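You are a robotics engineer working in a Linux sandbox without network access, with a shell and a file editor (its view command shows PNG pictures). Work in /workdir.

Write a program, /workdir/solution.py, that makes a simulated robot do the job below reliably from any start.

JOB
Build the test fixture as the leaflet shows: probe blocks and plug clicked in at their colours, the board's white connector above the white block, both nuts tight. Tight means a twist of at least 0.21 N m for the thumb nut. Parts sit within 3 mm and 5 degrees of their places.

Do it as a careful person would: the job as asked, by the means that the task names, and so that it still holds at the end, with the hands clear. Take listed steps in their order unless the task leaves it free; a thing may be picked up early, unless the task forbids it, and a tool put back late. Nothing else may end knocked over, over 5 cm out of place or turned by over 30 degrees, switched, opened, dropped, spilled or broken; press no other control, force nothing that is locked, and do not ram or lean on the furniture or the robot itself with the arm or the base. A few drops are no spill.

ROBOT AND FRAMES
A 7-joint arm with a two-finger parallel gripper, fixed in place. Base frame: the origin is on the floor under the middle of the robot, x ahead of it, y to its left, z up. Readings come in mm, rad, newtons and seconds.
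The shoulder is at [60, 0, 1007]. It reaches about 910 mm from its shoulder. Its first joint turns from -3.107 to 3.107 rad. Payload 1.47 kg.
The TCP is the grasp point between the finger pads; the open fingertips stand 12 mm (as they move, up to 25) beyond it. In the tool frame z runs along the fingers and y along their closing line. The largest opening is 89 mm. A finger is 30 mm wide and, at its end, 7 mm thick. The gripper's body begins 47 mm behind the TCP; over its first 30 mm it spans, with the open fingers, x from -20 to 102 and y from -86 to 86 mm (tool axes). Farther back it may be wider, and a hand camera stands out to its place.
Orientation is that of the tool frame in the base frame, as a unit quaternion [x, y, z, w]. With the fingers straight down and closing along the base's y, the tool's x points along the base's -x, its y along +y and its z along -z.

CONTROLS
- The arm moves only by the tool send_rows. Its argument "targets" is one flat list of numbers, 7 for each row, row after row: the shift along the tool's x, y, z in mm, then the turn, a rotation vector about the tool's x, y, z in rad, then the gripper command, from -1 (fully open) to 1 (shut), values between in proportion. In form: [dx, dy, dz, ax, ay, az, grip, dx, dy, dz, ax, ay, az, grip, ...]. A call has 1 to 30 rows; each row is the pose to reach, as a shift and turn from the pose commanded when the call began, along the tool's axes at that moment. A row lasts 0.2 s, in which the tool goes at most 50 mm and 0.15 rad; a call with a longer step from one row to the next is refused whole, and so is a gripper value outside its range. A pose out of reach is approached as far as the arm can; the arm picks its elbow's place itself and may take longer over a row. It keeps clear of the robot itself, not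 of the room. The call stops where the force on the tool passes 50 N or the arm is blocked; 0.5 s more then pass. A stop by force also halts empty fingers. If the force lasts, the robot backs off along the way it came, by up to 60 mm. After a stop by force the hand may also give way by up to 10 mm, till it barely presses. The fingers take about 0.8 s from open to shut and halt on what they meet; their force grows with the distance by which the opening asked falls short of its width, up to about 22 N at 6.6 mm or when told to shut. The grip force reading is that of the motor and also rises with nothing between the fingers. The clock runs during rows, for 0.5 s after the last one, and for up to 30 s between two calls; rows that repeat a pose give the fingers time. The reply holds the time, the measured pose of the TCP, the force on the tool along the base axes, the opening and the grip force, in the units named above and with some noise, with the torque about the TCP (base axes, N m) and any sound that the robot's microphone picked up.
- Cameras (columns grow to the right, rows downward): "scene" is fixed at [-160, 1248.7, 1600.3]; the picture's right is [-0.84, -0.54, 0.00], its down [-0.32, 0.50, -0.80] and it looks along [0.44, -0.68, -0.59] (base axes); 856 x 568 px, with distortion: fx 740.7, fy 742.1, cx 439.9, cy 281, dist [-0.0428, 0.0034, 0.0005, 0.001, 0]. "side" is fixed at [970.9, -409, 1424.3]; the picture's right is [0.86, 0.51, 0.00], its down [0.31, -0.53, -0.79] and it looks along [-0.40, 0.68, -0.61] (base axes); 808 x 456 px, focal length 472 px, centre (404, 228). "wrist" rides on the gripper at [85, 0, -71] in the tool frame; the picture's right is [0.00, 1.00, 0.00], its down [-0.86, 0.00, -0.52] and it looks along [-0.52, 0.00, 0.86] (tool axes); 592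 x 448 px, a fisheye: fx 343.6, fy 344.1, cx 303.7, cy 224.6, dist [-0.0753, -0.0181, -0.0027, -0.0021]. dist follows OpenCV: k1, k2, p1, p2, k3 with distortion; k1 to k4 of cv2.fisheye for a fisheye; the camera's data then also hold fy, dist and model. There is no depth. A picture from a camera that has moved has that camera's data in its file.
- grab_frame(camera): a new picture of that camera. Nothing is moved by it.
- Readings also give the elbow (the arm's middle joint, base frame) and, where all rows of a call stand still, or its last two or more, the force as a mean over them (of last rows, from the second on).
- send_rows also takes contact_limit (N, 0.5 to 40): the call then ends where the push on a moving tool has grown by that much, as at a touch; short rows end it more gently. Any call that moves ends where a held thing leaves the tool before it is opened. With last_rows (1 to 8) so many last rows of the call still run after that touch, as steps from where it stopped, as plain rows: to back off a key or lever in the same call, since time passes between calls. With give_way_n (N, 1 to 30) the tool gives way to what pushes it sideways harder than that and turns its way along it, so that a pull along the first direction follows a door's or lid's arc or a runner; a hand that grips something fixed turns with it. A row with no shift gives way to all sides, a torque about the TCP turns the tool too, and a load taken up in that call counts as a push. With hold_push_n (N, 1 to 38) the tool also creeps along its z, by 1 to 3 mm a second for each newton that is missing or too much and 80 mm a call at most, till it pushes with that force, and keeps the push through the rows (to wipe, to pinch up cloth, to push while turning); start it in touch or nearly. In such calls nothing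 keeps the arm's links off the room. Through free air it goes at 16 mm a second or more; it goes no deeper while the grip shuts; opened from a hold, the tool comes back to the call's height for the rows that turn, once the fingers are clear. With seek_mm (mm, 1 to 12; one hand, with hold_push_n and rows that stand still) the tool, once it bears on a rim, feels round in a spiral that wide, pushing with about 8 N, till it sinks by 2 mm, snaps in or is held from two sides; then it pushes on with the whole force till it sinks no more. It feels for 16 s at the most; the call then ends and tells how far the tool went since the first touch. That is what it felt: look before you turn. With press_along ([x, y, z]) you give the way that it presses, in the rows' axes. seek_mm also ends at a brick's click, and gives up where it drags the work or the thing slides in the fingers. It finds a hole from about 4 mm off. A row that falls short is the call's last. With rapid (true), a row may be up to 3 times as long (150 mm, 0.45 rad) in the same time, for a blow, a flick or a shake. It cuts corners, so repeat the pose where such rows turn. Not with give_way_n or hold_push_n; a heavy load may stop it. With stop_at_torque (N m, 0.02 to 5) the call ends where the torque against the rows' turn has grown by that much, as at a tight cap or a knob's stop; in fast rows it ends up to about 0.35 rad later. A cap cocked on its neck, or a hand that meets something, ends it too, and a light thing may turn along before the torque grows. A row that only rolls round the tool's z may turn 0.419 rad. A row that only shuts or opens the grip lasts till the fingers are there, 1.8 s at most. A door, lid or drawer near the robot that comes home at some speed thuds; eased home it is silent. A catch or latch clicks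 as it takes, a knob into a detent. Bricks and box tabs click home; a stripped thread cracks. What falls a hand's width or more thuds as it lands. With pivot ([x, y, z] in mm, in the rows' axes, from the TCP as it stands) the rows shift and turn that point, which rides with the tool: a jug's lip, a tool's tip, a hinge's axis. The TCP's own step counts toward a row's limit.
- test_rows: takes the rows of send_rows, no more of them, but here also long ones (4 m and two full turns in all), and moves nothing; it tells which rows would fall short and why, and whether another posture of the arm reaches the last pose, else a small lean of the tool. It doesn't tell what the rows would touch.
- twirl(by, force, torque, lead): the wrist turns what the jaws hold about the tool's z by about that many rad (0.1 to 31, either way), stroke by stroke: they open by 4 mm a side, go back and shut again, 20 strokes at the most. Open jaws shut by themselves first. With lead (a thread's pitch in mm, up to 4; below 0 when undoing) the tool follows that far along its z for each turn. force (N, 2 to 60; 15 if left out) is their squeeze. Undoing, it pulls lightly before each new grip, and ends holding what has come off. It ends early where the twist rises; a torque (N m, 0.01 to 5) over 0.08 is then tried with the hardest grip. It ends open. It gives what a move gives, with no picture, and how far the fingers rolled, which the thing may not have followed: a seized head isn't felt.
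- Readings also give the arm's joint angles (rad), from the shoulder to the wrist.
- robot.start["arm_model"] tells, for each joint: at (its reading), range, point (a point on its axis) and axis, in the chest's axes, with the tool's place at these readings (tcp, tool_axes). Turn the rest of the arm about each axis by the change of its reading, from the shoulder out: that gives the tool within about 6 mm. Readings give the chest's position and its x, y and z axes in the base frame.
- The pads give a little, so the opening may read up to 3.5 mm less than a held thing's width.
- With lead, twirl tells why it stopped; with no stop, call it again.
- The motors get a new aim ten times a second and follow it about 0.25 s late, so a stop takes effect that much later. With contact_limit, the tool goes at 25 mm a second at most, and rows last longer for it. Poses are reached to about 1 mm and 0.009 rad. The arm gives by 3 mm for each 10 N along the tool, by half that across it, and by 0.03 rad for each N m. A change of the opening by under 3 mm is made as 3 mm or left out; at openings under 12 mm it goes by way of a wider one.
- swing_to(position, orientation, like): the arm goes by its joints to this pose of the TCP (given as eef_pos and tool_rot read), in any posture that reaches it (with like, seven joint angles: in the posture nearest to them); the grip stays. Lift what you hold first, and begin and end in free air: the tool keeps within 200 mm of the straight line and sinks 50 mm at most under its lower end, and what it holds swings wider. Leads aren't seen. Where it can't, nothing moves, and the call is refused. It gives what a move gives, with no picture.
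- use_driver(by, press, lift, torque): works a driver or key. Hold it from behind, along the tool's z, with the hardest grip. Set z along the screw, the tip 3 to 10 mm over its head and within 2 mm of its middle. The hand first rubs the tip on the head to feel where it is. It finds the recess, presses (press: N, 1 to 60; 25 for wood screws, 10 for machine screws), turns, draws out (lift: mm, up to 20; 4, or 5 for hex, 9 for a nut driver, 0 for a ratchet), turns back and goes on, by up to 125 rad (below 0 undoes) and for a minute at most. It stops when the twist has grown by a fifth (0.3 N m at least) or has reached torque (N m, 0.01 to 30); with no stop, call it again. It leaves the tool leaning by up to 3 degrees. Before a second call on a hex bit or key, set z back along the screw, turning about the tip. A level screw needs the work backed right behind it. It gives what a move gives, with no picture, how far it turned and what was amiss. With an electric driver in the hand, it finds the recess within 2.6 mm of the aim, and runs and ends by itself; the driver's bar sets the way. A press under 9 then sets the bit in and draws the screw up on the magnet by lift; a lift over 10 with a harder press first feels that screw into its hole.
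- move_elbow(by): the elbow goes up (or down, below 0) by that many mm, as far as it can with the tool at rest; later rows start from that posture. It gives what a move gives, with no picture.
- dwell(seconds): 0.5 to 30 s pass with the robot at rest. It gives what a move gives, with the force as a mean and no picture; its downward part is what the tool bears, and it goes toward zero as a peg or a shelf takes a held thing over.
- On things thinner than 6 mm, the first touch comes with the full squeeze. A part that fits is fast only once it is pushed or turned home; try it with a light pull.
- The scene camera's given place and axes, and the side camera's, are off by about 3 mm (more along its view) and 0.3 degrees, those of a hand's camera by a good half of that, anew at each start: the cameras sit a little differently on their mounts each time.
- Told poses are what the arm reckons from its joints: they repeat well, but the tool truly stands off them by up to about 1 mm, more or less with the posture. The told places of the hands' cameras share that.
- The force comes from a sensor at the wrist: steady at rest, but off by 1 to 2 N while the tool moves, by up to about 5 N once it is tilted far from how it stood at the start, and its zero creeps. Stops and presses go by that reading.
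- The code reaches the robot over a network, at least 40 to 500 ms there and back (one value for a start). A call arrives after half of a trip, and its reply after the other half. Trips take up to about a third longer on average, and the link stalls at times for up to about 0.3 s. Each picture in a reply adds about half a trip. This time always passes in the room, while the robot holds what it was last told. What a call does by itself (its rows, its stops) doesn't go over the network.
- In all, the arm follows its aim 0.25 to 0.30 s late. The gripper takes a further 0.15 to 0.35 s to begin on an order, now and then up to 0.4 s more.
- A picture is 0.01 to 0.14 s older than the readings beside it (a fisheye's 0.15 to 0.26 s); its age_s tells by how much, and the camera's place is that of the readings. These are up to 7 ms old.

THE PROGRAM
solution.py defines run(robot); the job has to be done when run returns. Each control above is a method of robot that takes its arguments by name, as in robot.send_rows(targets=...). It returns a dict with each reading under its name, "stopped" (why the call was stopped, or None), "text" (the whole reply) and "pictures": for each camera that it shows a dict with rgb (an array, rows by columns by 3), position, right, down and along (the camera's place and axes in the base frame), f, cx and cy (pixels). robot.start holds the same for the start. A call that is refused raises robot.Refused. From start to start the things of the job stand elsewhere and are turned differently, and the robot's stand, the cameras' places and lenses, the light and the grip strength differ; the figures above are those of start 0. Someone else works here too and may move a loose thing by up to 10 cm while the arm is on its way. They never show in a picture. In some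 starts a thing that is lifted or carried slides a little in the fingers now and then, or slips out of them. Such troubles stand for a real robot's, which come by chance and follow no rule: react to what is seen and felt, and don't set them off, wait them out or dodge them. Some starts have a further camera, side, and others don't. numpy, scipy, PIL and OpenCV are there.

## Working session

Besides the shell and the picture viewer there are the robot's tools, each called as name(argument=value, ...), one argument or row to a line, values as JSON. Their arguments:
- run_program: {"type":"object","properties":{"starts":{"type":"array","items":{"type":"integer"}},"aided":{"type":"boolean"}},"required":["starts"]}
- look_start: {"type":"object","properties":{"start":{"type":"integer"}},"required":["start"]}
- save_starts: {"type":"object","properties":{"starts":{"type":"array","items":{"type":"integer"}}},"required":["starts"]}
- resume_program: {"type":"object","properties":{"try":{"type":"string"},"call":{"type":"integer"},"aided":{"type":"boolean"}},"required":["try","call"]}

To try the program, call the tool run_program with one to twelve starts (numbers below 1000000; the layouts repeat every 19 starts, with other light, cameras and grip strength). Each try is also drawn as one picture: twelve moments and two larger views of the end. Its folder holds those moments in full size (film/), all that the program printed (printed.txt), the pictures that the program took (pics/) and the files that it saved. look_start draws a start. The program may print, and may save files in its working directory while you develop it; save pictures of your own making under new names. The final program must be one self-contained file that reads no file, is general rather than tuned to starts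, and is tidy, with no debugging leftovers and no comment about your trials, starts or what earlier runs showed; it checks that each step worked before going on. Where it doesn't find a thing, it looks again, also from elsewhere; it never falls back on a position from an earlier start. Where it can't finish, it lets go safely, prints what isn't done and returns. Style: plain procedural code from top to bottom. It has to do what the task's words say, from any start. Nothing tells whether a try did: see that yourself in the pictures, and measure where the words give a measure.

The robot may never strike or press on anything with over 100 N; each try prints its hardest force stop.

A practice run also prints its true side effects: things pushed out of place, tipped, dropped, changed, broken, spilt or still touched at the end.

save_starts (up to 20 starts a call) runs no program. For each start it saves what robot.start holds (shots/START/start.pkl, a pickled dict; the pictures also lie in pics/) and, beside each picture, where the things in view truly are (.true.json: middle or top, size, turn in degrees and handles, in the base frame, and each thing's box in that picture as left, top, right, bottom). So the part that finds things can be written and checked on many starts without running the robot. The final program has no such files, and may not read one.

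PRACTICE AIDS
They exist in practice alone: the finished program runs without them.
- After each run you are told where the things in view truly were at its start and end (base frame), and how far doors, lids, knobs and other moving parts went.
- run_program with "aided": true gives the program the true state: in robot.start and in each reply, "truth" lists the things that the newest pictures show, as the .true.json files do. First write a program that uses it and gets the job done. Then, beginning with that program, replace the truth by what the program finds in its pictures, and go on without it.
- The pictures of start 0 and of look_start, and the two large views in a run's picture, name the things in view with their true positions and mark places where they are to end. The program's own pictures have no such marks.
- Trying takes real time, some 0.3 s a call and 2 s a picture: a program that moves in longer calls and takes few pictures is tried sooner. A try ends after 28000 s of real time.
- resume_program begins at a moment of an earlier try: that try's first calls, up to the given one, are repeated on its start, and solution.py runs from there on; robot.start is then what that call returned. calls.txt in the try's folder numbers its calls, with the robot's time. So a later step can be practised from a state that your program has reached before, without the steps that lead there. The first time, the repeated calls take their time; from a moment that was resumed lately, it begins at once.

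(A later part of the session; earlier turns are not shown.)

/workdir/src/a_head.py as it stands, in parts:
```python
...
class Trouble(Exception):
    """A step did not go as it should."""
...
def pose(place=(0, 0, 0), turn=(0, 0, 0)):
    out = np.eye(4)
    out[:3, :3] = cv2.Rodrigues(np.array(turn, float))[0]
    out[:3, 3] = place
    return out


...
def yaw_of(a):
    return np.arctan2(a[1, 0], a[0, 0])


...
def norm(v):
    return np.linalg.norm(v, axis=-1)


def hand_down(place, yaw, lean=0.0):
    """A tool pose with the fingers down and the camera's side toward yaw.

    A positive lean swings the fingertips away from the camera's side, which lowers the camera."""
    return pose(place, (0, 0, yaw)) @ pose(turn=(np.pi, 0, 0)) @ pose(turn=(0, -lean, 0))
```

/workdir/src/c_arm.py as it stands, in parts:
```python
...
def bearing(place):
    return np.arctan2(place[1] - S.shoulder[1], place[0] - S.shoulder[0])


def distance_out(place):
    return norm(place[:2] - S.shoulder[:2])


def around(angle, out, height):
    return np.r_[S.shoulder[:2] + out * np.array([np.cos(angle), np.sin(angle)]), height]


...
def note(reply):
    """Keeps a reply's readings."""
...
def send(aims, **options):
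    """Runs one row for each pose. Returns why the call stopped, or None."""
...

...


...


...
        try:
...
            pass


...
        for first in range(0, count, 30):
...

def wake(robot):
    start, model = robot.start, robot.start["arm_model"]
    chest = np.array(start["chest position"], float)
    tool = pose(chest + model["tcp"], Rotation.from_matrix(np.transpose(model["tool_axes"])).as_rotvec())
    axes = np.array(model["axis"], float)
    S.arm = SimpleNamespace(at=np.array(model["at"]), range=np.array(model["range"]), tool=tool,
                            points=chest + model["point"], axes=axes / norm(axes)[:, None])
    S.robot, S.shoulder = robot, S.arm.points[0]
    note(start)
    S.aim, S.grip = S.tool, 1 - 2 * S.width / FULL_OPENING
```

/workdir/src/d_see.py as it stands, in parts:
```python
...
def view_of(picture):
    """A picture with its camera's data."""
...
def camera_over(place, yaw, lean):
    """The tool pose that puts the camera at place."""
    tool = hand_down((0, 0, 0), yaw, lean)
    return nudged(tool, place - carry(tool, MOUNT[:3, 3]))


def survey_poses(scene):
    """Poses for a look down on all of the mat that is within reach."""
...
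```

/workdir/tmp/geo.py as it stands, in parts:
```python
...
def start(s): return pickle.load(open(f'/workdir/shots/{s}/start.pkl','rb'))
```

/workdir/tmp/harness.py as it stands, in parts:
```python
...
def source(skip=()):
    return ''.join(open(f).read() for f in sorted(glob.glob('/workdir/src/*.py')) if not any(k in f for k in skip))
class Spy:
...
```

run_program(
  starts=[22],
)

```text
start 22: the program ran to its end; ended at 53 s after 27 calls; force stops 0; side effects: none; picture: runs/010_start22/film.png
truly, at the start (base frame, mm): fixture base middle [473.0, -259.0, 805.0], turned 97.0 degrees; brown carrier plate middle [436.0, -538.0, 756.0], turned -93.0 degrees; sample board middle [590.0, -550.0, 760.0], turned -106.0 degrees; clear pressure plate middle [613.0, 47.0, 757.0], turned 82.0 degrees; short brass spacer middle [445.0, 216.0, 751.0], turned 31.0 degrees; long black spacer middle [281.0, -248.0, 760.0], turned -6.0 degrees; locating pin middle [344.0, -366.0, 752.0], turned 130.0 degrees; short brass spacer middle [599.0, -161.0, 751.0], turned -34.0 degrees; long black spacer middle [492.0, 54.0, 766.0], turned 169.0 degrees; locating pin middle [511.0, 232.0, 752.0], turned -158.0 degrees; red probe block middle [415.0, -75.0, 759.0], turned -27.0 degrees; yellow probe block middle [345.0, -210.0, 759.0], turned 71.0 degrees; blue probe block middle [343.0, 129.0, 759.0], turned 116.0 degrees; white probe block middle [349.0, -47.0, 759.0], turned 11.0 degrees; orange coding plug middle [307.0, -478.0, 753.0], turned 130.0 degrees; thumb nut middle [363.0, -589.0, 748.0], turned -89.0 degrees
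truly, at the end (base frame, mm): fixture base middle [473.0, -259.0, 805.0], turned 97.0 degrees; brown carrier plate middle [436.0, -538.0, 756.0], turned -93.0 degrees; sample board middle [590.0, -550.0, 760.0], turned -106.0 degrees; clear pressure plate middle [613.0, 47.0, 757.0], turned 82.0 degrees; short brass spacer middle [445.0, 216.0, 751.0], turned 31.0 degrees; long black spacer middle [281.0, -248.0, 760.0], turned -6.0 degrees; locating pin middle [344.0, -366.0, 752.0], turned 130.0 degrees; short brass spacer middle [599.0, -161.0, 751.0], turned -34.0 degrees; long black spacer middle [492.0, 54.0, 766.0], turned 169.0 degrees; locating pin middle [511.0, 232.0, 752.0], turned -158.0 degrees; red probe block middle [415.0, -75.0, 759.0], turned -27.0 degrees; yellow probe block middle [345.0, -210.0, 759.0], turned 71.0 degrees; blue probe block middle [343.0, 129.0, 759.0], turned 116.0 degrees; white probe block middle [349.0, -47.0, 759.0], turned 11.0 degrees; orange coding plug middle [307.0, -478.0, 753.0], turned 130.0 degrees; thumb nut middle [363.0, -589.0, 748.0], turned -89.0 degrees
.05  0.14  0.    1.69  0.    1.31  0.  ] [-1.02  0.14 -0.03  1.69  0.01  1.31 -0.  ] [106.9, -79.8, 1290.2]
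surv-60 REF [-1.05 -0.8   0.    2.62 -0.    0.87  0.  ] a swing was refused: it found no way there; nothing moved
    rows None [ 0.02 -0.07 -0.21] [-0.92 -0.8  -0.1   2.62 -0.11  0.87  0.09] [-49.2, 136.1, 1247.8]
r300 ok [-1.05 -0.58  0.    2.63  0.    1.09 -1.5 ] [-1.03 -0.57 -0.02  2.63 -0.01  1.09 -1.49] [-0.1, 97.9, 1282.1]
r225 REF [-1.05 -0.92  0.    2.81  0.    1.25  1.5 ] a swing was refused: it found no way there; nothing moved
    rows None [-0.1   0.06 -0.4 ] [-1.7  -1.06  0.53  2.78  0.46  1.38  1.03] [117.0, 228.0, 1189.0]
   down None [-1.66 -0.88  0.76  3.    0.69  0.98  1.  ] [ 0.1   0.46 -0.2 ]
home-30 ok [-0.52  0.14  0.    1.69  0.    1.31  0.  ] [-0.52  0.14 -0.01  1.69  0.    1.31 -0.  ] [141.0, -46.1, 1290.0]
surv-30 ok [-0.52 -0.8   0.    2.62 -0.    0.87  0.  ] [-0.51 -0.8  -0.01  2.62 -0.01  0.87  0.01] [-91.0, 84.1, 1249.3]
r300 ok [-0.52 -0.58  0.    2.63  0.    1.09 -1.5 ] [-0.49 -0.57 -0.03  2.62 -0.02  1.09 -1.49] [-41.8, 51.9, 1282.0]
r225 ok [-0.52 -0.92  0.    2.81  0.    1.25  1.5 ] [-0.53 -0.92  0.01  2.81  0.01  1.25  1.49] [-113.0, 103.0, 1226.9]
   down None [-0.54 -0.71  0.02  3.05  0.02  0.81  1.49] [-0.16  0.1  -0.1 ]
home0 ok [0.   0.14 0.   1.69 0.   1.31 0.  ] [-0.08  0.14  0.09  1.7  -0.01  1.31  0.01] [151.9, -3.0, 1290.0]
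surv0 ok [ 0.   -0.8   0.    2.62 -0.    0.87  0.  ] [ 0.   -0.8  -0.    2.62 -0.    0.86  0.01] [-113.8, -0.7, 1247.9]
r300 ok [ 0.   -0.58  0.    2.63  0.    1.09 -1.5 ] [ 0.02 -0.57 -0.02  2.63 -0.01  1.09 -1.49] [-54.9, -2.9, 1281.7]
r225 ok [-0.   -0.92  0.    2.81  0.    1.25  1.5 ] [-0.02 -0.92  0.02  2.81  0.02  1.24  1.48] [-140.0, 6.2, 1227.1]
   down None [-0.03 -0.71  0.04  3.05  0.03  0.81  1.48] [ 0.2 -0.2 -0.1]
home120 REF [2.09 0.14 0.   1.69 0.   1.31 0.  ] a swing was refused: it found no way there; nothing moved
    rows fell short [ 374.9  -348.83  -66.3 ] [ 0.04 -1.43  0.41  2.85  0.4   1.69  2.26] [-224.0, 10.0, 1095.9]
surv120 REF [ 2.09 -0.8   0.    2.62 -0.    0.87  0.  ] a swing was refused: it found no way there; nothing moved
    rows fell short [ 292.08 -205.03  -86.11] [ 0.04 -1.42  0.41  2.85  0.4   1.69  2.26] [-223.0, 11.1, 1096.8]
r360 REF [ 2.09 -0.35  0.    2.45  0.    1.03 -1.5 ] a swing was refused: it found no way there; nothing moved
    rows fell short [ 295.1  -210.27   18.8 ] [ 0.04 -1.42  0.41  2.85  0.4   1.69  2.26] [-223.0, 11.1, 1096.8]
```

```bash
cd /workdir; python3 - <<'E'
s=open('src/c_arm.py').read()
i=s.index('def swing(goal)'); j=s.index('def wake(')
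s=s[:i]+'''def polar(tool, near):
    """A pose as bearing, distance out, height, tilt (2) and a spin that lies close to near."""
    heading = bearing(tool[:3, 3])
    local = pose(turn=(0, 0, -heading)) @ tool
    tilt = np.cross([0, 0, -1.0], local[:3, 2])
    tilt *= np.arccos(np.clip(-local[2, 2], -1, 1)) / max(norm(tilt), 1e-9)
    spin = yaw_of(pose(turn=-tilt) @ local)
    if abs(spin) > 2.6 and abs(near) > 1.0:
        other = spin - 2 * np.pi * np.sign(spin)
        if abs(other) < 3.2 or abs(near) > 2.0 and tool is S.aim:
            spin = min(spin, other, key=lambda s: abs(s - near))
    return np.r_[heading, distance_out(tool[:3, 3]), tool[2, 3], tilt[:2], spin]


def from_polar(heading, out, height, tilt_x, tilt_y, spin):
    return (pose(around(heading, out, height), (0, 0, heading)) @ pose(turn=(tilt_x, tilt_y, 0))
            @ hand_down((0, 0, 0), spin))


def raise_elbow():
    """Brings the elbow back up, where the arm reaches farthest."""
    if abs(S.joints[2]) > 0.45 and abs(S.joints[6]) < 2.7:
        try:
            note(S.robot.move_elbow(by=250))
        except S.robot.Refused:
            pass


def sweep(goal):
    """Goes to goal on an arc round the robot, turning the wrist the way its joint allows."""
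    if distance_out(goal[:3, 3]) > 430 and distance_out(S.aim[:3, 3]) > 400:
        raise_elbow()
    for _ in range(2):
        begin = polar(S.aim, -S.joints[6])
        end = polar(goal, begin[5])
        change = np.abs(end - begin)
        far = np.hypot(change[0] * max(begin[1], end[1]), norm(change[1:3]))
        turned = abs(end[0] - begin[0] + end[5] - begin[5]) + norm(change[3:5]) + 0.6 * change[0]
        count = int(max(1, np.ceil(far / 45), np.ceil(turned / 0.14)))
        aims = [from_polar(*(begin + (end - begin) * k / count)) for k in range(1, count + 1)]
        for first in range(0, count, 30):
            stopped = send(aims[first:first + 30])
            if stopped:
                break
        if stopped != "fell short":
            break
        raise_elbow()
    if stopped:
        raise Trouble(f"the arm stopped on its way: {stopped}")


'''+s[j:]
open('src/c_arm.py','w').write(s)
E
cat > solution.py <<'E'
import sys; sys.path.insert(0,'/workdir/tmp')
from harness import *
exec(source())
def run(robot):
    robot=Spy(robot); wake(robot); S.table=740; S.mount_error=np.eye(4); things=list(robot.truth)
    def snap(tag):
        robot.tag=tag; robot.grab_frame(camera='wrist')
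        for t in robot.truth:
            if not any(t['name']==u['name'] and norm(np.array(t['centre'])-u['centre'])<3 for u in things): things.append(t)
    def go(g,tag):
        try: sweep(g); snap(tag)
        except Trouble as e: print(tag,polar(g,0),e,S.joints)
        if abs(S.joints[2])>0.5: print(tag,polar(g,0),S.joints)
    note(robot.move_elbow(by=250)); print(S.joints,gap(S.aim,S.tool))
    for g in survey_poses(view_of(robot.start['pictures']['scene'])): go(g,'survey')
    base=[t for t in things if t['name']=='fixture base'][0]; c=np.array(base['centre']); b=bearing(c)
    for dy,lean,z in ((-2.4,-0.1,930),(-1.2,-0.3,960),(0,-0.5,930),(1.2,0,915),(2.4,-0.2,960)):
        go(hand_down([c[0],c[1],z],b+dy,lean),'base')
    n=0
    for t in list(things):
        if t['name']=='fixture base': continue
        n+=1
        if t['size'][0]<100 and t['tilt']==0 and t['foot_top_z'][0]==740 and (n+int(b*100))%2: continue
        c=np.array(t['centre']); a=bearing(c); r=distance_out(c); big=t['size'][0]>100
        for g in (camera_over(around(a,min(r,740),1020),a,-0.45), hand_down(around(a,min(r,660),915),a+(2.6 if r>600 else 1.3),0)):
            go(g,'look '+t['name'])
E
```

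```text
(no output)
```

run_program(
  starts=[22,24,26,27,29],
  aided=true,
)

```text
start 22: the program ran to its end; ended at 144 s after 78 calls; force stops 0; side effects: none; picture: runs/011_start22/film.png
truly, at the start (base frame, mm): fixture base middle [473.0, -259.0, 805.0], turned 97.0 degrees; brown carrier plate middle [436.0, -538.0, 756.0], turned -93.0 degrees; sample board middle [590.0, -550.0, 760.0], turned -106.0 degrees; clear pressure plate middle [613.0, 47.0, 757.0], turned 82.0 degrees; short brass spacer middle [445.0, 216.0, 751.0], turned 31.0 degrees; long black spacer middle [281.0, -248.0, 760.0], turned -6.0 degrees; locating pin middle [344.0, -366.0, 752.0], turned 130.0 degrees; short brass spacer middle [599.0, -161.0, 751.0], turned -34.0 degrees; long black spacer middle [492.0, 54.0, 766.0], turned 169.0 degrees; locating pin middle [511.0, 232.0, 752.0], turned -158.0 degrees; red probe block middle [415.0, -75.0, 759.0], turned -27.0 degrees; yellow probe block middle [345.0, -210.0, 759.0], turned 71.0 degrees; blue probe block middle [343.0, 129.0, 759.0], turned 116.0 degrees; white probe block middle [349.0, -47.0, 759.0], turned 11.0 degrees; orange coding plug middle [307.0, -478.0, 753.0], turned 130.0 degrees; thumb nut middle [363.0, -589.0, 748.0], turned -89.0 degrees
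truly, at the end (base frame, mm): fixture base middle [473.0, -259.0, 805.0], turned 97.0 degrees; brown carrier plate middle [436.0, -538.0, 756.0], turned -93.0 degrees; sample board middle [590.0, -550.0, 760.0], turned -106.0 degrees; clear pressure plate middle [613.0, 47.0, 757.0], turned 82.0 degrees; short brass spacer middle [445.0, 216.0, 751.0], turned 31.0 degrees; long black spacer middle [281.0, -248.0, 760.0], turned -6.0 degrees; locating pin middle [344.0, -366.0, 752.0], turned 130.0 degrees; short brass spacer middle [599.0, -161.0, 751.0], turned -34.0 degrees; long black spacer middle [492.0, 54.0, 766.0], turned 169.0 degrees; locating pin middle [511.0, 232.0, 752.0], turned -158.0 degrees; red probe block middle [415.0, -75.0, 759.0], turned -27.0 degrees; yellow probe block middle [345.0, -210.0, 759.0], turned 71.0 degrees; blue probe block middle [343.0, 129.0, 759.0], turned 116.0 degrees; white probe block middle [349.0, -47.0, 759.0], turned 11.0 degrees; orange coding plug middle [307.0, -478.0, 753.0], turned 130.0 degrees; thumb nut middle [363.0, -589.0, 748.0], turned -89.0 degrees
[-1.   -0.36  0.01  2.09  0.01  1.42  2.15] (array([0.1, 0.1, 0. ]), array([-0.,  0.,  0.]))
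survey [  -1.05  604.18 1045.81   -0.     -0.55   -0.  ] [-0.47  0.07 -0.59  1.97  0.07  0.57 -0.05]
survey [  -1.4   604.18 1045.81   -0.     -0.55    0.  ] [-0.66  0.08 -0.75  1.97  0.11  0.57 -0.08]
base [ -0.56 487.58 930.    -0.    -0.5    0.  ] [ 0.07 -0.18 -0.66  2.51 -0.31  0.28  0.23]
base [ -0.56 487.58 915.    -0.    -0.     1.2 ] [ 0.18  0.15 -0.77  2.06  0.13  0.97 -1.3 ]
base [ -0.56 487.58 960.     0.14   0.15   2.4 ] [-0.05  0.22 -0.62  1.81  0.26  1.32 -2.61]
look brown carrier plate [ -0.96 610.38 919.91  -0.    -0.45   0.  ] [ 0.01  0.49 -1.04  1.98  0.79  0.56 -0.53]
look sample board [ -0.8  693.95 919.91  -0.    -0.45  -0.  ] [-0.28  0.62 -0.64  1.61  0.59  0.62 -0.36]
look orange coding plug [ -1.09 492.04 919.91  -0.    -0.45   0.  ] [-0.56 -0.11 -0.55  2.48 -0.15  0.32  0.11]
look orange coding plug [ -1.09 538.09 915.    -0.    -0.     1.3 ] [-0.64  0.3  -0.5   1.85  0.17  1.02 -1.42]

start 24: the program ran to its end; ended at 159 s after 80 calls; force stops 0; side effects: none; picture: runs/011_start24/film.png
truly, at the start (base frame, mm): fixture base middle [506.0, -100.0, 805.0], turned -90.0 degrees; brown carrier plate middle [451.0, -390.0, 756.0], turned -90.0 degrees; sample board middle [541.0, -390.0, 764.0], turned -90.0 degrees; clear pressure plate middle [712.0, 236.0, 757.0], turned 0.0 degrees; short brass spacer middle [519.0, 178.0, 748.0], turned -84.0 degrees; long black spacer middle [288.0, -48.0, 760.0], turned -64.0 degrees; locating pin middle [339.0, 235.0, 752.0], turned 73.0 degrees; short brass spacer middle [314.0, -109.0, 751.0], turned -11.0 degrees; long black spacer middle [377.0, -114.0, 760.0], turned 107.0 degrees; locating pin middle [604.0, -145.0, 752.0], turned -123.0 degrees; red probe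 block middle [541.0, 250.0, 759.0], turned 21.0 degrees; yellow probe block middle [421.0, 100.0, 759.0], turned 163.0 degrees; blue probe block middle [403.0, 303.0, 759.0], turned 95.0 degrees; white probe block middle [294.0, 173.0, 759.0], turned -46.0 degrees; orange coding plug middle [297.0, -316.0, 753.0], turned -36.0 degrees; thumb nut middle [324.0, -230.0, 748.0], turned -2.0 degrees
truly, at the end (base frame, mm): fixture base middle [506.0, -100.0, 805.0], turned -90.0 degrees; brown carrier plate middle [451.0, -390.0, 756.0], turned -90.0 degrees; sample board middle [541.0, -390.0, 764.0], turned -90.0 degrees; clear pressure plate middle [712.0, 236.0, 757.0], turned 0.0 degrees; short brass spacer middle [519.0, 178.0, 748.0], turned -84.0 degrees; long black spacer middle [288.0, -48.0, 760.0], turned -64.0 degrees; locating pin middle [339.0, 235.0, 752.0], turned 73.0 degrees; short brass spacer middle [314.0, -109.0, 751.0], turned -11.0 degrees; long black spacer middle [377.0, -114.0, 760.0], turned 107.0 degrees; locating pin middle [604.0, -145.0, 752.0], turned -123.0 degrees; red probe block middle [541.0, 250.0, 759.0], turned 21.0 degrees; yellow probe block middle [421.0, 100.0, 759.0], turned 163.0 degrees; blue probe block middle [403.0, 303.0, 759.0], turned 95.0 degrees; white probe block middle [294.0, 173.0, 759.0], turned -46.0 degrees; orange coding plug middle [297.0, -316.0, 753.0], turned -36.0 degrees; thumb nut middle [324.0, -230.0, 748.0], turned -2.0 degrees
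[-0.76 -0.24  0.23  2.03  0.06  1.35  2.59] (array([0. , 0.1, 0. ]), array([0., 0., 0.]))
survey [  -1.05  604.18 1045.81   -0.     -0.55   -0.  ] [-0.43  0.07 -0.63  1.97  0.07  0.56 -0.04]
base [ -0.22 456.98 930.    -0.    -0.5    0.  ] [ 0.27 -0.28 -0.53  2.62 -0.39  0.29  0.28]
base [ -0.22 456.98 915.    -0.    -0.     1.2 ] [ 0.55  0.02 -0.78  2.18  0.03  0.94 -1.23]
base [ -0.22 456.98 960.     0.14   0.15   2.4 ] [ 0.49  0.13 -0.81  1.93  0.22  1.29 -2.58]
look brown carrier plate [ -0.78 506.13 919.91  -0.    -0.45   0.  ] [ 0.06 -0.08 -0.85  2.42 -0.16  0.32  0.12]
look brown carrier plate [ -0.78 552.18 915.    -0.    -0.     1.3 ] [-0.17  0.4  -0.71  1.78  0.3   1.07 -1.5 ]
look sample board [ -0.68 573.12 919.91  -0.    -0.45  -0.  ] [-0.04  0.19 -0.64  2.17  0.26  0.38 -0.19]
look orange coding plug [ -0.93 394.94 915.    -0.    -0.     1.3 ] [-0.37 -0.21 -0.54  2.39 -0.13  0.94 -1.2 ]

start 26: the program ran to its end; ended at 144 s after 77 calls; force stops 0; side effects: none; picture: runs/011_start26/film.png
truly, at the start (base frame, mm): fixture base middle [300.0, 506.0, 805.0], turned 0.0 degrees; brown carrier plate middle [570.0, 485.0, 756.0], turned 0.0 degrees; sample board middle [539.0, 601.0, 758.0], turned 17.0 degrees; clear pressure plate middle [0.0, 740.0, 757.0], turned -92.0 degrees; short brass spacer middle [81.0, 497.0, 757.0], turned 145.0 degrees; long black spacer middle [-9.0, 376.0, 760.0], turned -134.0 degrees; locating pin middle [182.0, 390.0, 752.0], turned -162.0 degrees; short brass spacer middle [67.0, 590.0, 751.0], turned 47.0 degrees; long black spacer middle [-67.0, 560.0, 760.0], turned 71.0 degrees; locating pin middle [274.0, 664.0, 752.0], turned -180.0 degrees; red probe block middle [-65.0,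 328.0, 759.0], turned 22.0 degrees; yellow probe block middle [213.0, 317.0, 759.0], turned -119.0 degrees; blue probe block middle [54.0, 408.0, 759.0], turned 17.0 degrees; white probe block middle [30.0, 308.0, 759.0], turned -124.0 degrees; orange coding plug middle [535.0, 308.0, 753.0], turned 105.0 degrees; thumb nut middle [641.0, 354.0, 748.0], turned -46.0 degrees
truly, at the end (base frame, mm): fixture base middle [300.0, 506.0, 805.0], turned 0.0 degrees; brown carrier plate middle [570.0, 485.0, 756.0], turned 0.0 degrees; sample board middle [539.0, 601.0, 758.0], turned 17.0 degrees; clear pressure plate middle [0.0, 740.0, 757.0], turned -92.0 degrees; short brass spacer middle [81.0, 497.0, 757.0], turned 145.0 degrees; long black spacer middle [-9.0, 376.0, 760.0], turned -134.0 degrees; locating pin middle [182.0, 390.0, 752.0], turned -162.0 degrees; short brass spacer middle [67.0, 590.0, 751.0], turned 47.0 degrees; long black spacer middle [-67.0, 560.0, 760.0], turned 71.0 degrees; locating pin middle [274.0, 664.0, 752.0], turned -180.0 degrees; red probe block middle [-65.0, 328.0, 759.0], turned 22.0 degrees; yellow probe block middle [213.0, 317.0, 759.0], turned -119.0 degrees; blue probe block middle [54.0, 408.0, 759.0], turned 17.0 degrees; white probe block middle [30.0, 308.0, 759.0], turned -124.0 degrees; orange coding plug middle [535.0, 308.0, 753.0], turned 105.0 degrees; thumb nut middle [641.0, 354.0, 748.0], turned -46.0 degrees
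[ 1.19 -0.26  0.01  2.02  0.    1.38 -1.94] (array([0., 0., 0.]), array([0., 0., 0.]))
survey [   2.09  353.95 1049.91   -0.     -0.45    0.  ] the arm stopped on its way: fell short [ 2.32 -0.82 -0.22  2.62 -0.26  0.9   0.21]
survey [   2.09  604.18 1045.81   -0.     -0.55    0.  ] the arm stopped on its way: fell short [ 3.03 -0.09 -0.93  2.08 -0.13  0.58  0.09]
survey [   2.09  604.18 1045.81   -0.     -0.55    0.  ] [ 3.03 -0.09 -0.93  2.08 -0.13  0.58  0.09]
survey [   1.75  604.18 1045.81   -0.     -0.55    0.  ] [ 2.5   0.07 -0.78  1.97  0.1   0.57 -0.07]
survey [   1.4   604.18 1045.81   -0.     -0.55    0.  ] [ 2.22  0.08 -0.84  1.97  0.12  0.57 -0.08]
survey [   1.05  604.18 1045.81   -0.     -0.55   -0.  ] [ 2.05  0.1  -1.03  1.97  0.17  0.58 -0.12]
survey [   0.7   604.18 1045.81    0.     -0.55    0.  ] [ 1.87  0.15 -1.22  1.97  0.27  0.58 -0.19]
survey [   0.35  604.18 1045.81   -0.     -0.55    0.  ] [ 1.59  0.18 -1.29  1.96  0.34  0.6  -0.23]
base [  1.13 560.17 930.    -0.07   0.07  -2.4 ] [ 2.06  0.79 -1.27  1.59  0.68  1.38  1.98]

start 27: the program ran to its end; ended at 142 s after 85 calls; force stops 0; side effects: none; picture: runs/011_start27/film.png
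truly, at the start (base frame, mm): fixture base middle [456.0, -135.0, 805.0], turned 124.0 degrees; brown carrier plate middle [406.0, -440.0, 752.0], turned -93.0 degrees; sample board middle [541.0, -440.0, 764.0], turned -90.0 degrees; clear pressure plate middle [590.0, 174.0, 757.0], turned -111.0 degrees; short brass spacer middle [323.0, 198.0, 751.0], turned -12.0 degrees; long black spacer middle [434.0, 250.0, 748.0], turned 85.0 degrees; locating pin middle [292.0, 22.0, 752.0], turned -22.0 degrees; short brass spacer middle [292.0, -49.0, 751.0], turned -172.0 degrees; long black spacer middle [605.0, -249.0, 760.0], turned 57.0 degrees; locating pin middle [424.0, 108.0, 752.0], turned 91.0 degrees; red probe block middle [384.0, 137.0, 759.0], turned -99.0 degrees; yellow probe block middle [401.0, 52.0, 759.0], turned 20.0 degrees; blue probe block middle [314.0, 291.0, 759.0], turned 143.0 degrees; white probe block middle [316.0, 136.0, 759.0], turned -20.0 degrees; orange coding plug middle [288.0, -271.0, 753.0], turned -6.0 degrees; thumb nut middle [300.0, -385.0, 748.0], turned 76.0 degrees
truly, at the end (base frame, mm): fixture base middle [456.0, -135.0, 805.0], turned 124.0 degrees; brown carrier plate middle [406.0, -440.0, 752.0], turned -93.0 degrees; sample board middle [541.0, -440.0, 764.0], turned -90.0 degrees; clear pressure plate middle [590.0, 174.0, 757.0], turned -111.0 degrees; short brass spacer middle [323.0, 198.0, 751.0], turned -12.0 degrees; long black spacer middle [434.0, 250.0, 748.0], turned 85.0 degrees; locating pin middle [292.0, 22.0, 752.0], turned -22.0 degrees; short brass spacer middle [292.0, -49.0, 751.0], turned -172.0 degrees; long black spacer middle [605.0, -249.0, 760.0], turned 57.0 degrees; locating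 pin middle [424.0, 108.0, 752.0], turned 91.0 degrees; red probe block middle [384.0, 137.0, 759.0], turned -99.0 degrees; yellow probe block middle [401.0, 52.0, 759.0], turned 20.0 degrees; blue probe block middle [314.0, 291.0, 759.0], turned 143.0 degrees; white probe block middle [316.0, 136.0, 759.0], turned -20.0 degrees; orange coding plug middle [288.0, -271.0, 753.0], turned -6.0 degrees; thumb nut middle [300.0, -385.0, 748.0], turned 76.0 degrees
[ 0.72 -0.37 -0.7   2.24 -0.26  1.2  -3.  ] (array([ 0. ,  0.2, -0.1]), array([-0., -0., -0.]))
survey [  -1.4   604.18 1045.81   -0.     -0.55    0.  ] [-0.74  0.07 -0.67  1.97  0.08  0.57 -0.06]
base [ -0.33 418.51 915.    -0.    -0.     1.2 ] [ 0.44 -0.15 -0.74  2.31 -0.12  0.94 -1.1 ]
base [ -0.33 418.51 960.     0.14   0.15   2.4 ] [ 0.5  -0.07 -0.87  2.09  0.08  1.24 -2.47]
look brown carrier plate [ -0.9  513.84 919.91  -0.    -0.45   0.  ] [-0.01 -0.05 -0.9   2.4  -0.1   0.32  0.08]
look brown carrier plate [ -0.9  559.89 915.    -0.    -0.     1.3 ] [-0.32  0.42 -0.68  1.74  0.3   1.08 -1.5 ]
look sample board [ -0.74 605.98 919.91  -0.    -0.45   0.  ] [-0.17  0.29 -0.58  2.04  0.35  0.42 -0.24]
look locating pin [  0.09 187.08 919.91  -0.    -0.45   0.  ] the arm stopped on its way: fell short [ 0.89 -2.01 -0.56  3.16 -0.86  1.69  0.63]
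look locating pin [  0.09 187.08 919.91  -0.    -0.45   0.  ] [ 0.89 -2.01 -0.56  3.16 -0.86  1.69  0.63]
look locating pin [  0.09 233.13 915.    -0.    -0.     1.3 ] [ 1.36 -1.58 -0.92  2.76 -0.95  1.8  -0.33]
look long black spacer [ -0.43 553.27 919.91  -0.    -0.45   0.  ] [ 1.39 -1.4  -1.35  2.14 -1.64  1.36  0.87]
look long black spacer [ -0.43 599.32 915.    -0.    -0.     1.3 ] [ 1.92 -0.82 -1.99  1.5  -0.75  1.32 -0.87]
look red probe block [  0.4  305.78 919.91  -0.    -0.45   0.  ] [ 0.86 -1.03 -0.59  3.01 -0.8   0.73  0.54]
look red probe block [  0.4  351.83 915.    -0.    -0.     1.3 ] [ 1.54 -0.7  -1.04  2.5  -0.65  1.14 -0.77]
look blue probe block [  0.85 340.2  919.91  -0.    -0.45  -0.  ] [ 1.27 -0.78 -0.53  2.92 -0.68  0.55  0.47]
look blue probe block [  0.85 386.25 915.    -0.    -0.     1.3 ] [ 1.98 -0.46 -1.06  2.4  -0.46  1.02 -0.93]
look orange coding plug [ -0.87 308.25 919.91  -0.    -0.45  -0.  ] [-0.14 -1.19 -0.83  2.96 -1.08  0.95  0.73]
look orange coding plug [ -0.87 354.29 915.    -0.    -0.     1.3 ] [ 0.5  -0.99 -1.16  2.45 -0.89  1.35 -0.57]

start 29: the program ran to its end; ended at 162 s after 83 calls; force stops 0; side effects: none; picture: runs/011_start29/film.png
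truly, at the start (base frame, mm): fixture base middle [478.0, -228.0, 805.0], turned 145.0 degrees; brown carrier plate middle [435.0, -507.0, 756.0], turned -86.0 degrees; sample board middle [541.0, -490.0, 764.0], turned -90.0 degrees; clear pressure plate middle [597.0, 107.0, 757.0], turned 82.0 degrees; short brass spacer middle [469.0, 256.0, 751.0], turned 45.0 degrees; long black spacer middle [408.0, 53.0, 760.0], turned -146.0 degrees; locating pin middle [471.0, -24.0, 758.0], turned 180.0 degrees; short brass spacer middle [350.0, 66.0, 751.0], turned -2.0 degrees; long black spacer middle [644.0, -122.0, 760.0], turned 157.0 degrees; locating pin middle [407.0, 280.0, 752.0], turned -66.0 degrees; red probe block middle [394.0, 116.0, 759.0], turned -5.0 degrees; yellow probe block middle [342.0, -48.0, 759.0], turned 122.0 degrees; blue probe block middle [514.0, 267.0, 759.0], turned -14.0 degrees; white probe block middle [298.0, 29.0, 759.0], turned -152.0 degrees; orange coding plug middle [309.0, -465.0, 753.0], turned 18.0 degrees; thumb nut middle [356.0, -525.0, 748.0], turned -57.0 degrees
truly, at the end (base frame, mm): fixture base middle [478.0, -228.0, 805.0], turned 145.0 degrees; brown carrier plate middle [435.0, -507.0, 756.0], turned -86.0 degrees; sample board middle [541.0, -490.0, 764.0], turned -90.0 degrees; clear pressure plate middle [597.0, 107.0, 757.0], turned 82.0 degrees; short brass spacer middle [469.0, 256.0, 751.0], turned 45.0 degrees; long black spacer middle [408.0, 53.0, 760.0], turned -146.0 degrees; short brass spacer middle [350.0, 66.0, 751.0], turned -2.0 degrees; long black spacer middle [644.0, -122.0, 760.0], turned 157.0 degrees; red probe block middle [394.0, 116.0, 759.0], turned -5.0 degrees; yellow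 probe block middle [342.0, -48.0, 759.0], turned 122.0 degrees; blue probe block middle [514.0, 267.0, 759.0], turned -14.0 degrees; white probe block middle [298.0, 29.0, 759.0], turned -152.0 degrees; orange coding plug middle [309.0, -465.0, 753.0], turned 18.0 degrees; thumb nut middle [356.0, -525.0, 748.0], turned -57.0 degrees; thumb nut middle [300.0, -535.0, 748.0], turned 87.0 degrees
[ 1.01 -0.56 -0.47  2.42 -0.25  1.24 -2.45] (array([-0.1,  0. , -0.1]), array([0., 0., 0.]))
survey [  -1.05  604.18 1045.81   -0.     -0.55   -0.  ] [-0.45  0.07 -0.61  1.97  0.07  0.57 -0.05]
base [ -0.5  476.09 930.    -0.    -0.5    0.  ] [ 0.11 -0.22 -0.64  2.55 -0.38  0.29  0.28]
base [ -0.5  476.09 915.    -0.    -0.     1.2 ] [ 0.3   0.11 -0.82  2.1   0.1   0.96 -1.28]
base [ -0.5  476.09 960.     0.14   0.15   2.4 ] [ 0.08  0.19 -0.69  1.86  0.25  1.31 -2.6 ]
look brown carrier plate [ -0.93 584.49 919.91  -0.    -0.45  -0.  ] [ 0.13  0.41 -1.1   2.09  0.73  0.5  -0.51]
look sample board [ -0.79 640.51 919.91  -0.    -0.45   0.  ] [-0.24  0.42 -0.6   1.88  0.46  0.49 -0.31]
look locating pin [  0.68 399.9  919.91  -0.    -0.45   0.  ] [ 0.12 -0.5   0.63  2.75  0.65  0.42 -0.47]
look locating pin [  0.68 445.94 915.    -0.    -0.     1.3 ] [ 0.08 -0.02  0.6   2.22  0.02  0.94 -1.31]
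look yellow probe block [ -0.17 239.99 919.91  -0.    -0.45   0.  ] [ 0.28 -1.59 -0.56  3.16 -0.76  1.17  0.5 ]
look yellow probe block [ -0.17 286.04 915.    -0.    -0.     1.3 ] [ 0.94 -1.06 -0.95  2.66 -0.81  1.37 -0.59]
look white probe block [  0.12 193.73 919.91  -0.    -0.45   0.  ] the arm stopped on its way: fell short [ 0.85 -2.02 -0.56  3.16 -0.84  1.69  0.61]
look white probe block [  0.12 193.73 919.91  -0.    -0.45   0.  ] [ 0.85 -2.02 -0.56  3.16 -0.84  1.69  0.61]
look white probe block [  0.12 239.77 915.    -0.    -0.     1.3 ] [ 1.4  -1.52 -0.93  2.74 -0.95  1.77 -0.35]
look thumb nut [ -1.06 556.56 919.91  -0.    -0.45  -0.  ] [ 0.8  -1.48 -1.31  2.12 -1.7   1.45  0.86]
look thumb nut [ -1.06 602.61 915.     0.    -0.     2.6 ] [ 1.27 -0.88 -1.91  1.48 -0.84  1.36 -2.13]
```

```bash
cd /workdir; ls; ls src tmp runs; wc -l src/*.py
```

```text
pics
runs
shots
solution.py
src
start0
tmp
runs:
002_start0
003_start0
004_start0
006_start0
007_start0
007_start11
007_start5
008_start10
008_start3
008_start5
008_start8
009_start19
009_start20
009_start21
009_start22
009_start23
009_start24
009_start26
009_start27
009_start28
009_start29
009_start30
009_start37
010_start22
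011_start22
011_start24
011_start26
011_start27
011_start29

src:
a_head.py
b_const.py
c_arm.py
d_see.py

tmp:
__pycache__
cal0.pkl
cal0.py
cal11.pkl
cal5.pkl
dev.py
geo.py
harness.py
l008.png
l012.png
l015.png
m0.png
m1.png
m2.png
m3.png
m4.png
mont.py
ortho.py
pm.py
truth.py
v.png
v2.png
   76 src/a_head.py
    5 src/b_const.py
  163 src/c_arm.py
   69 src/d_see.py
  313 total
```

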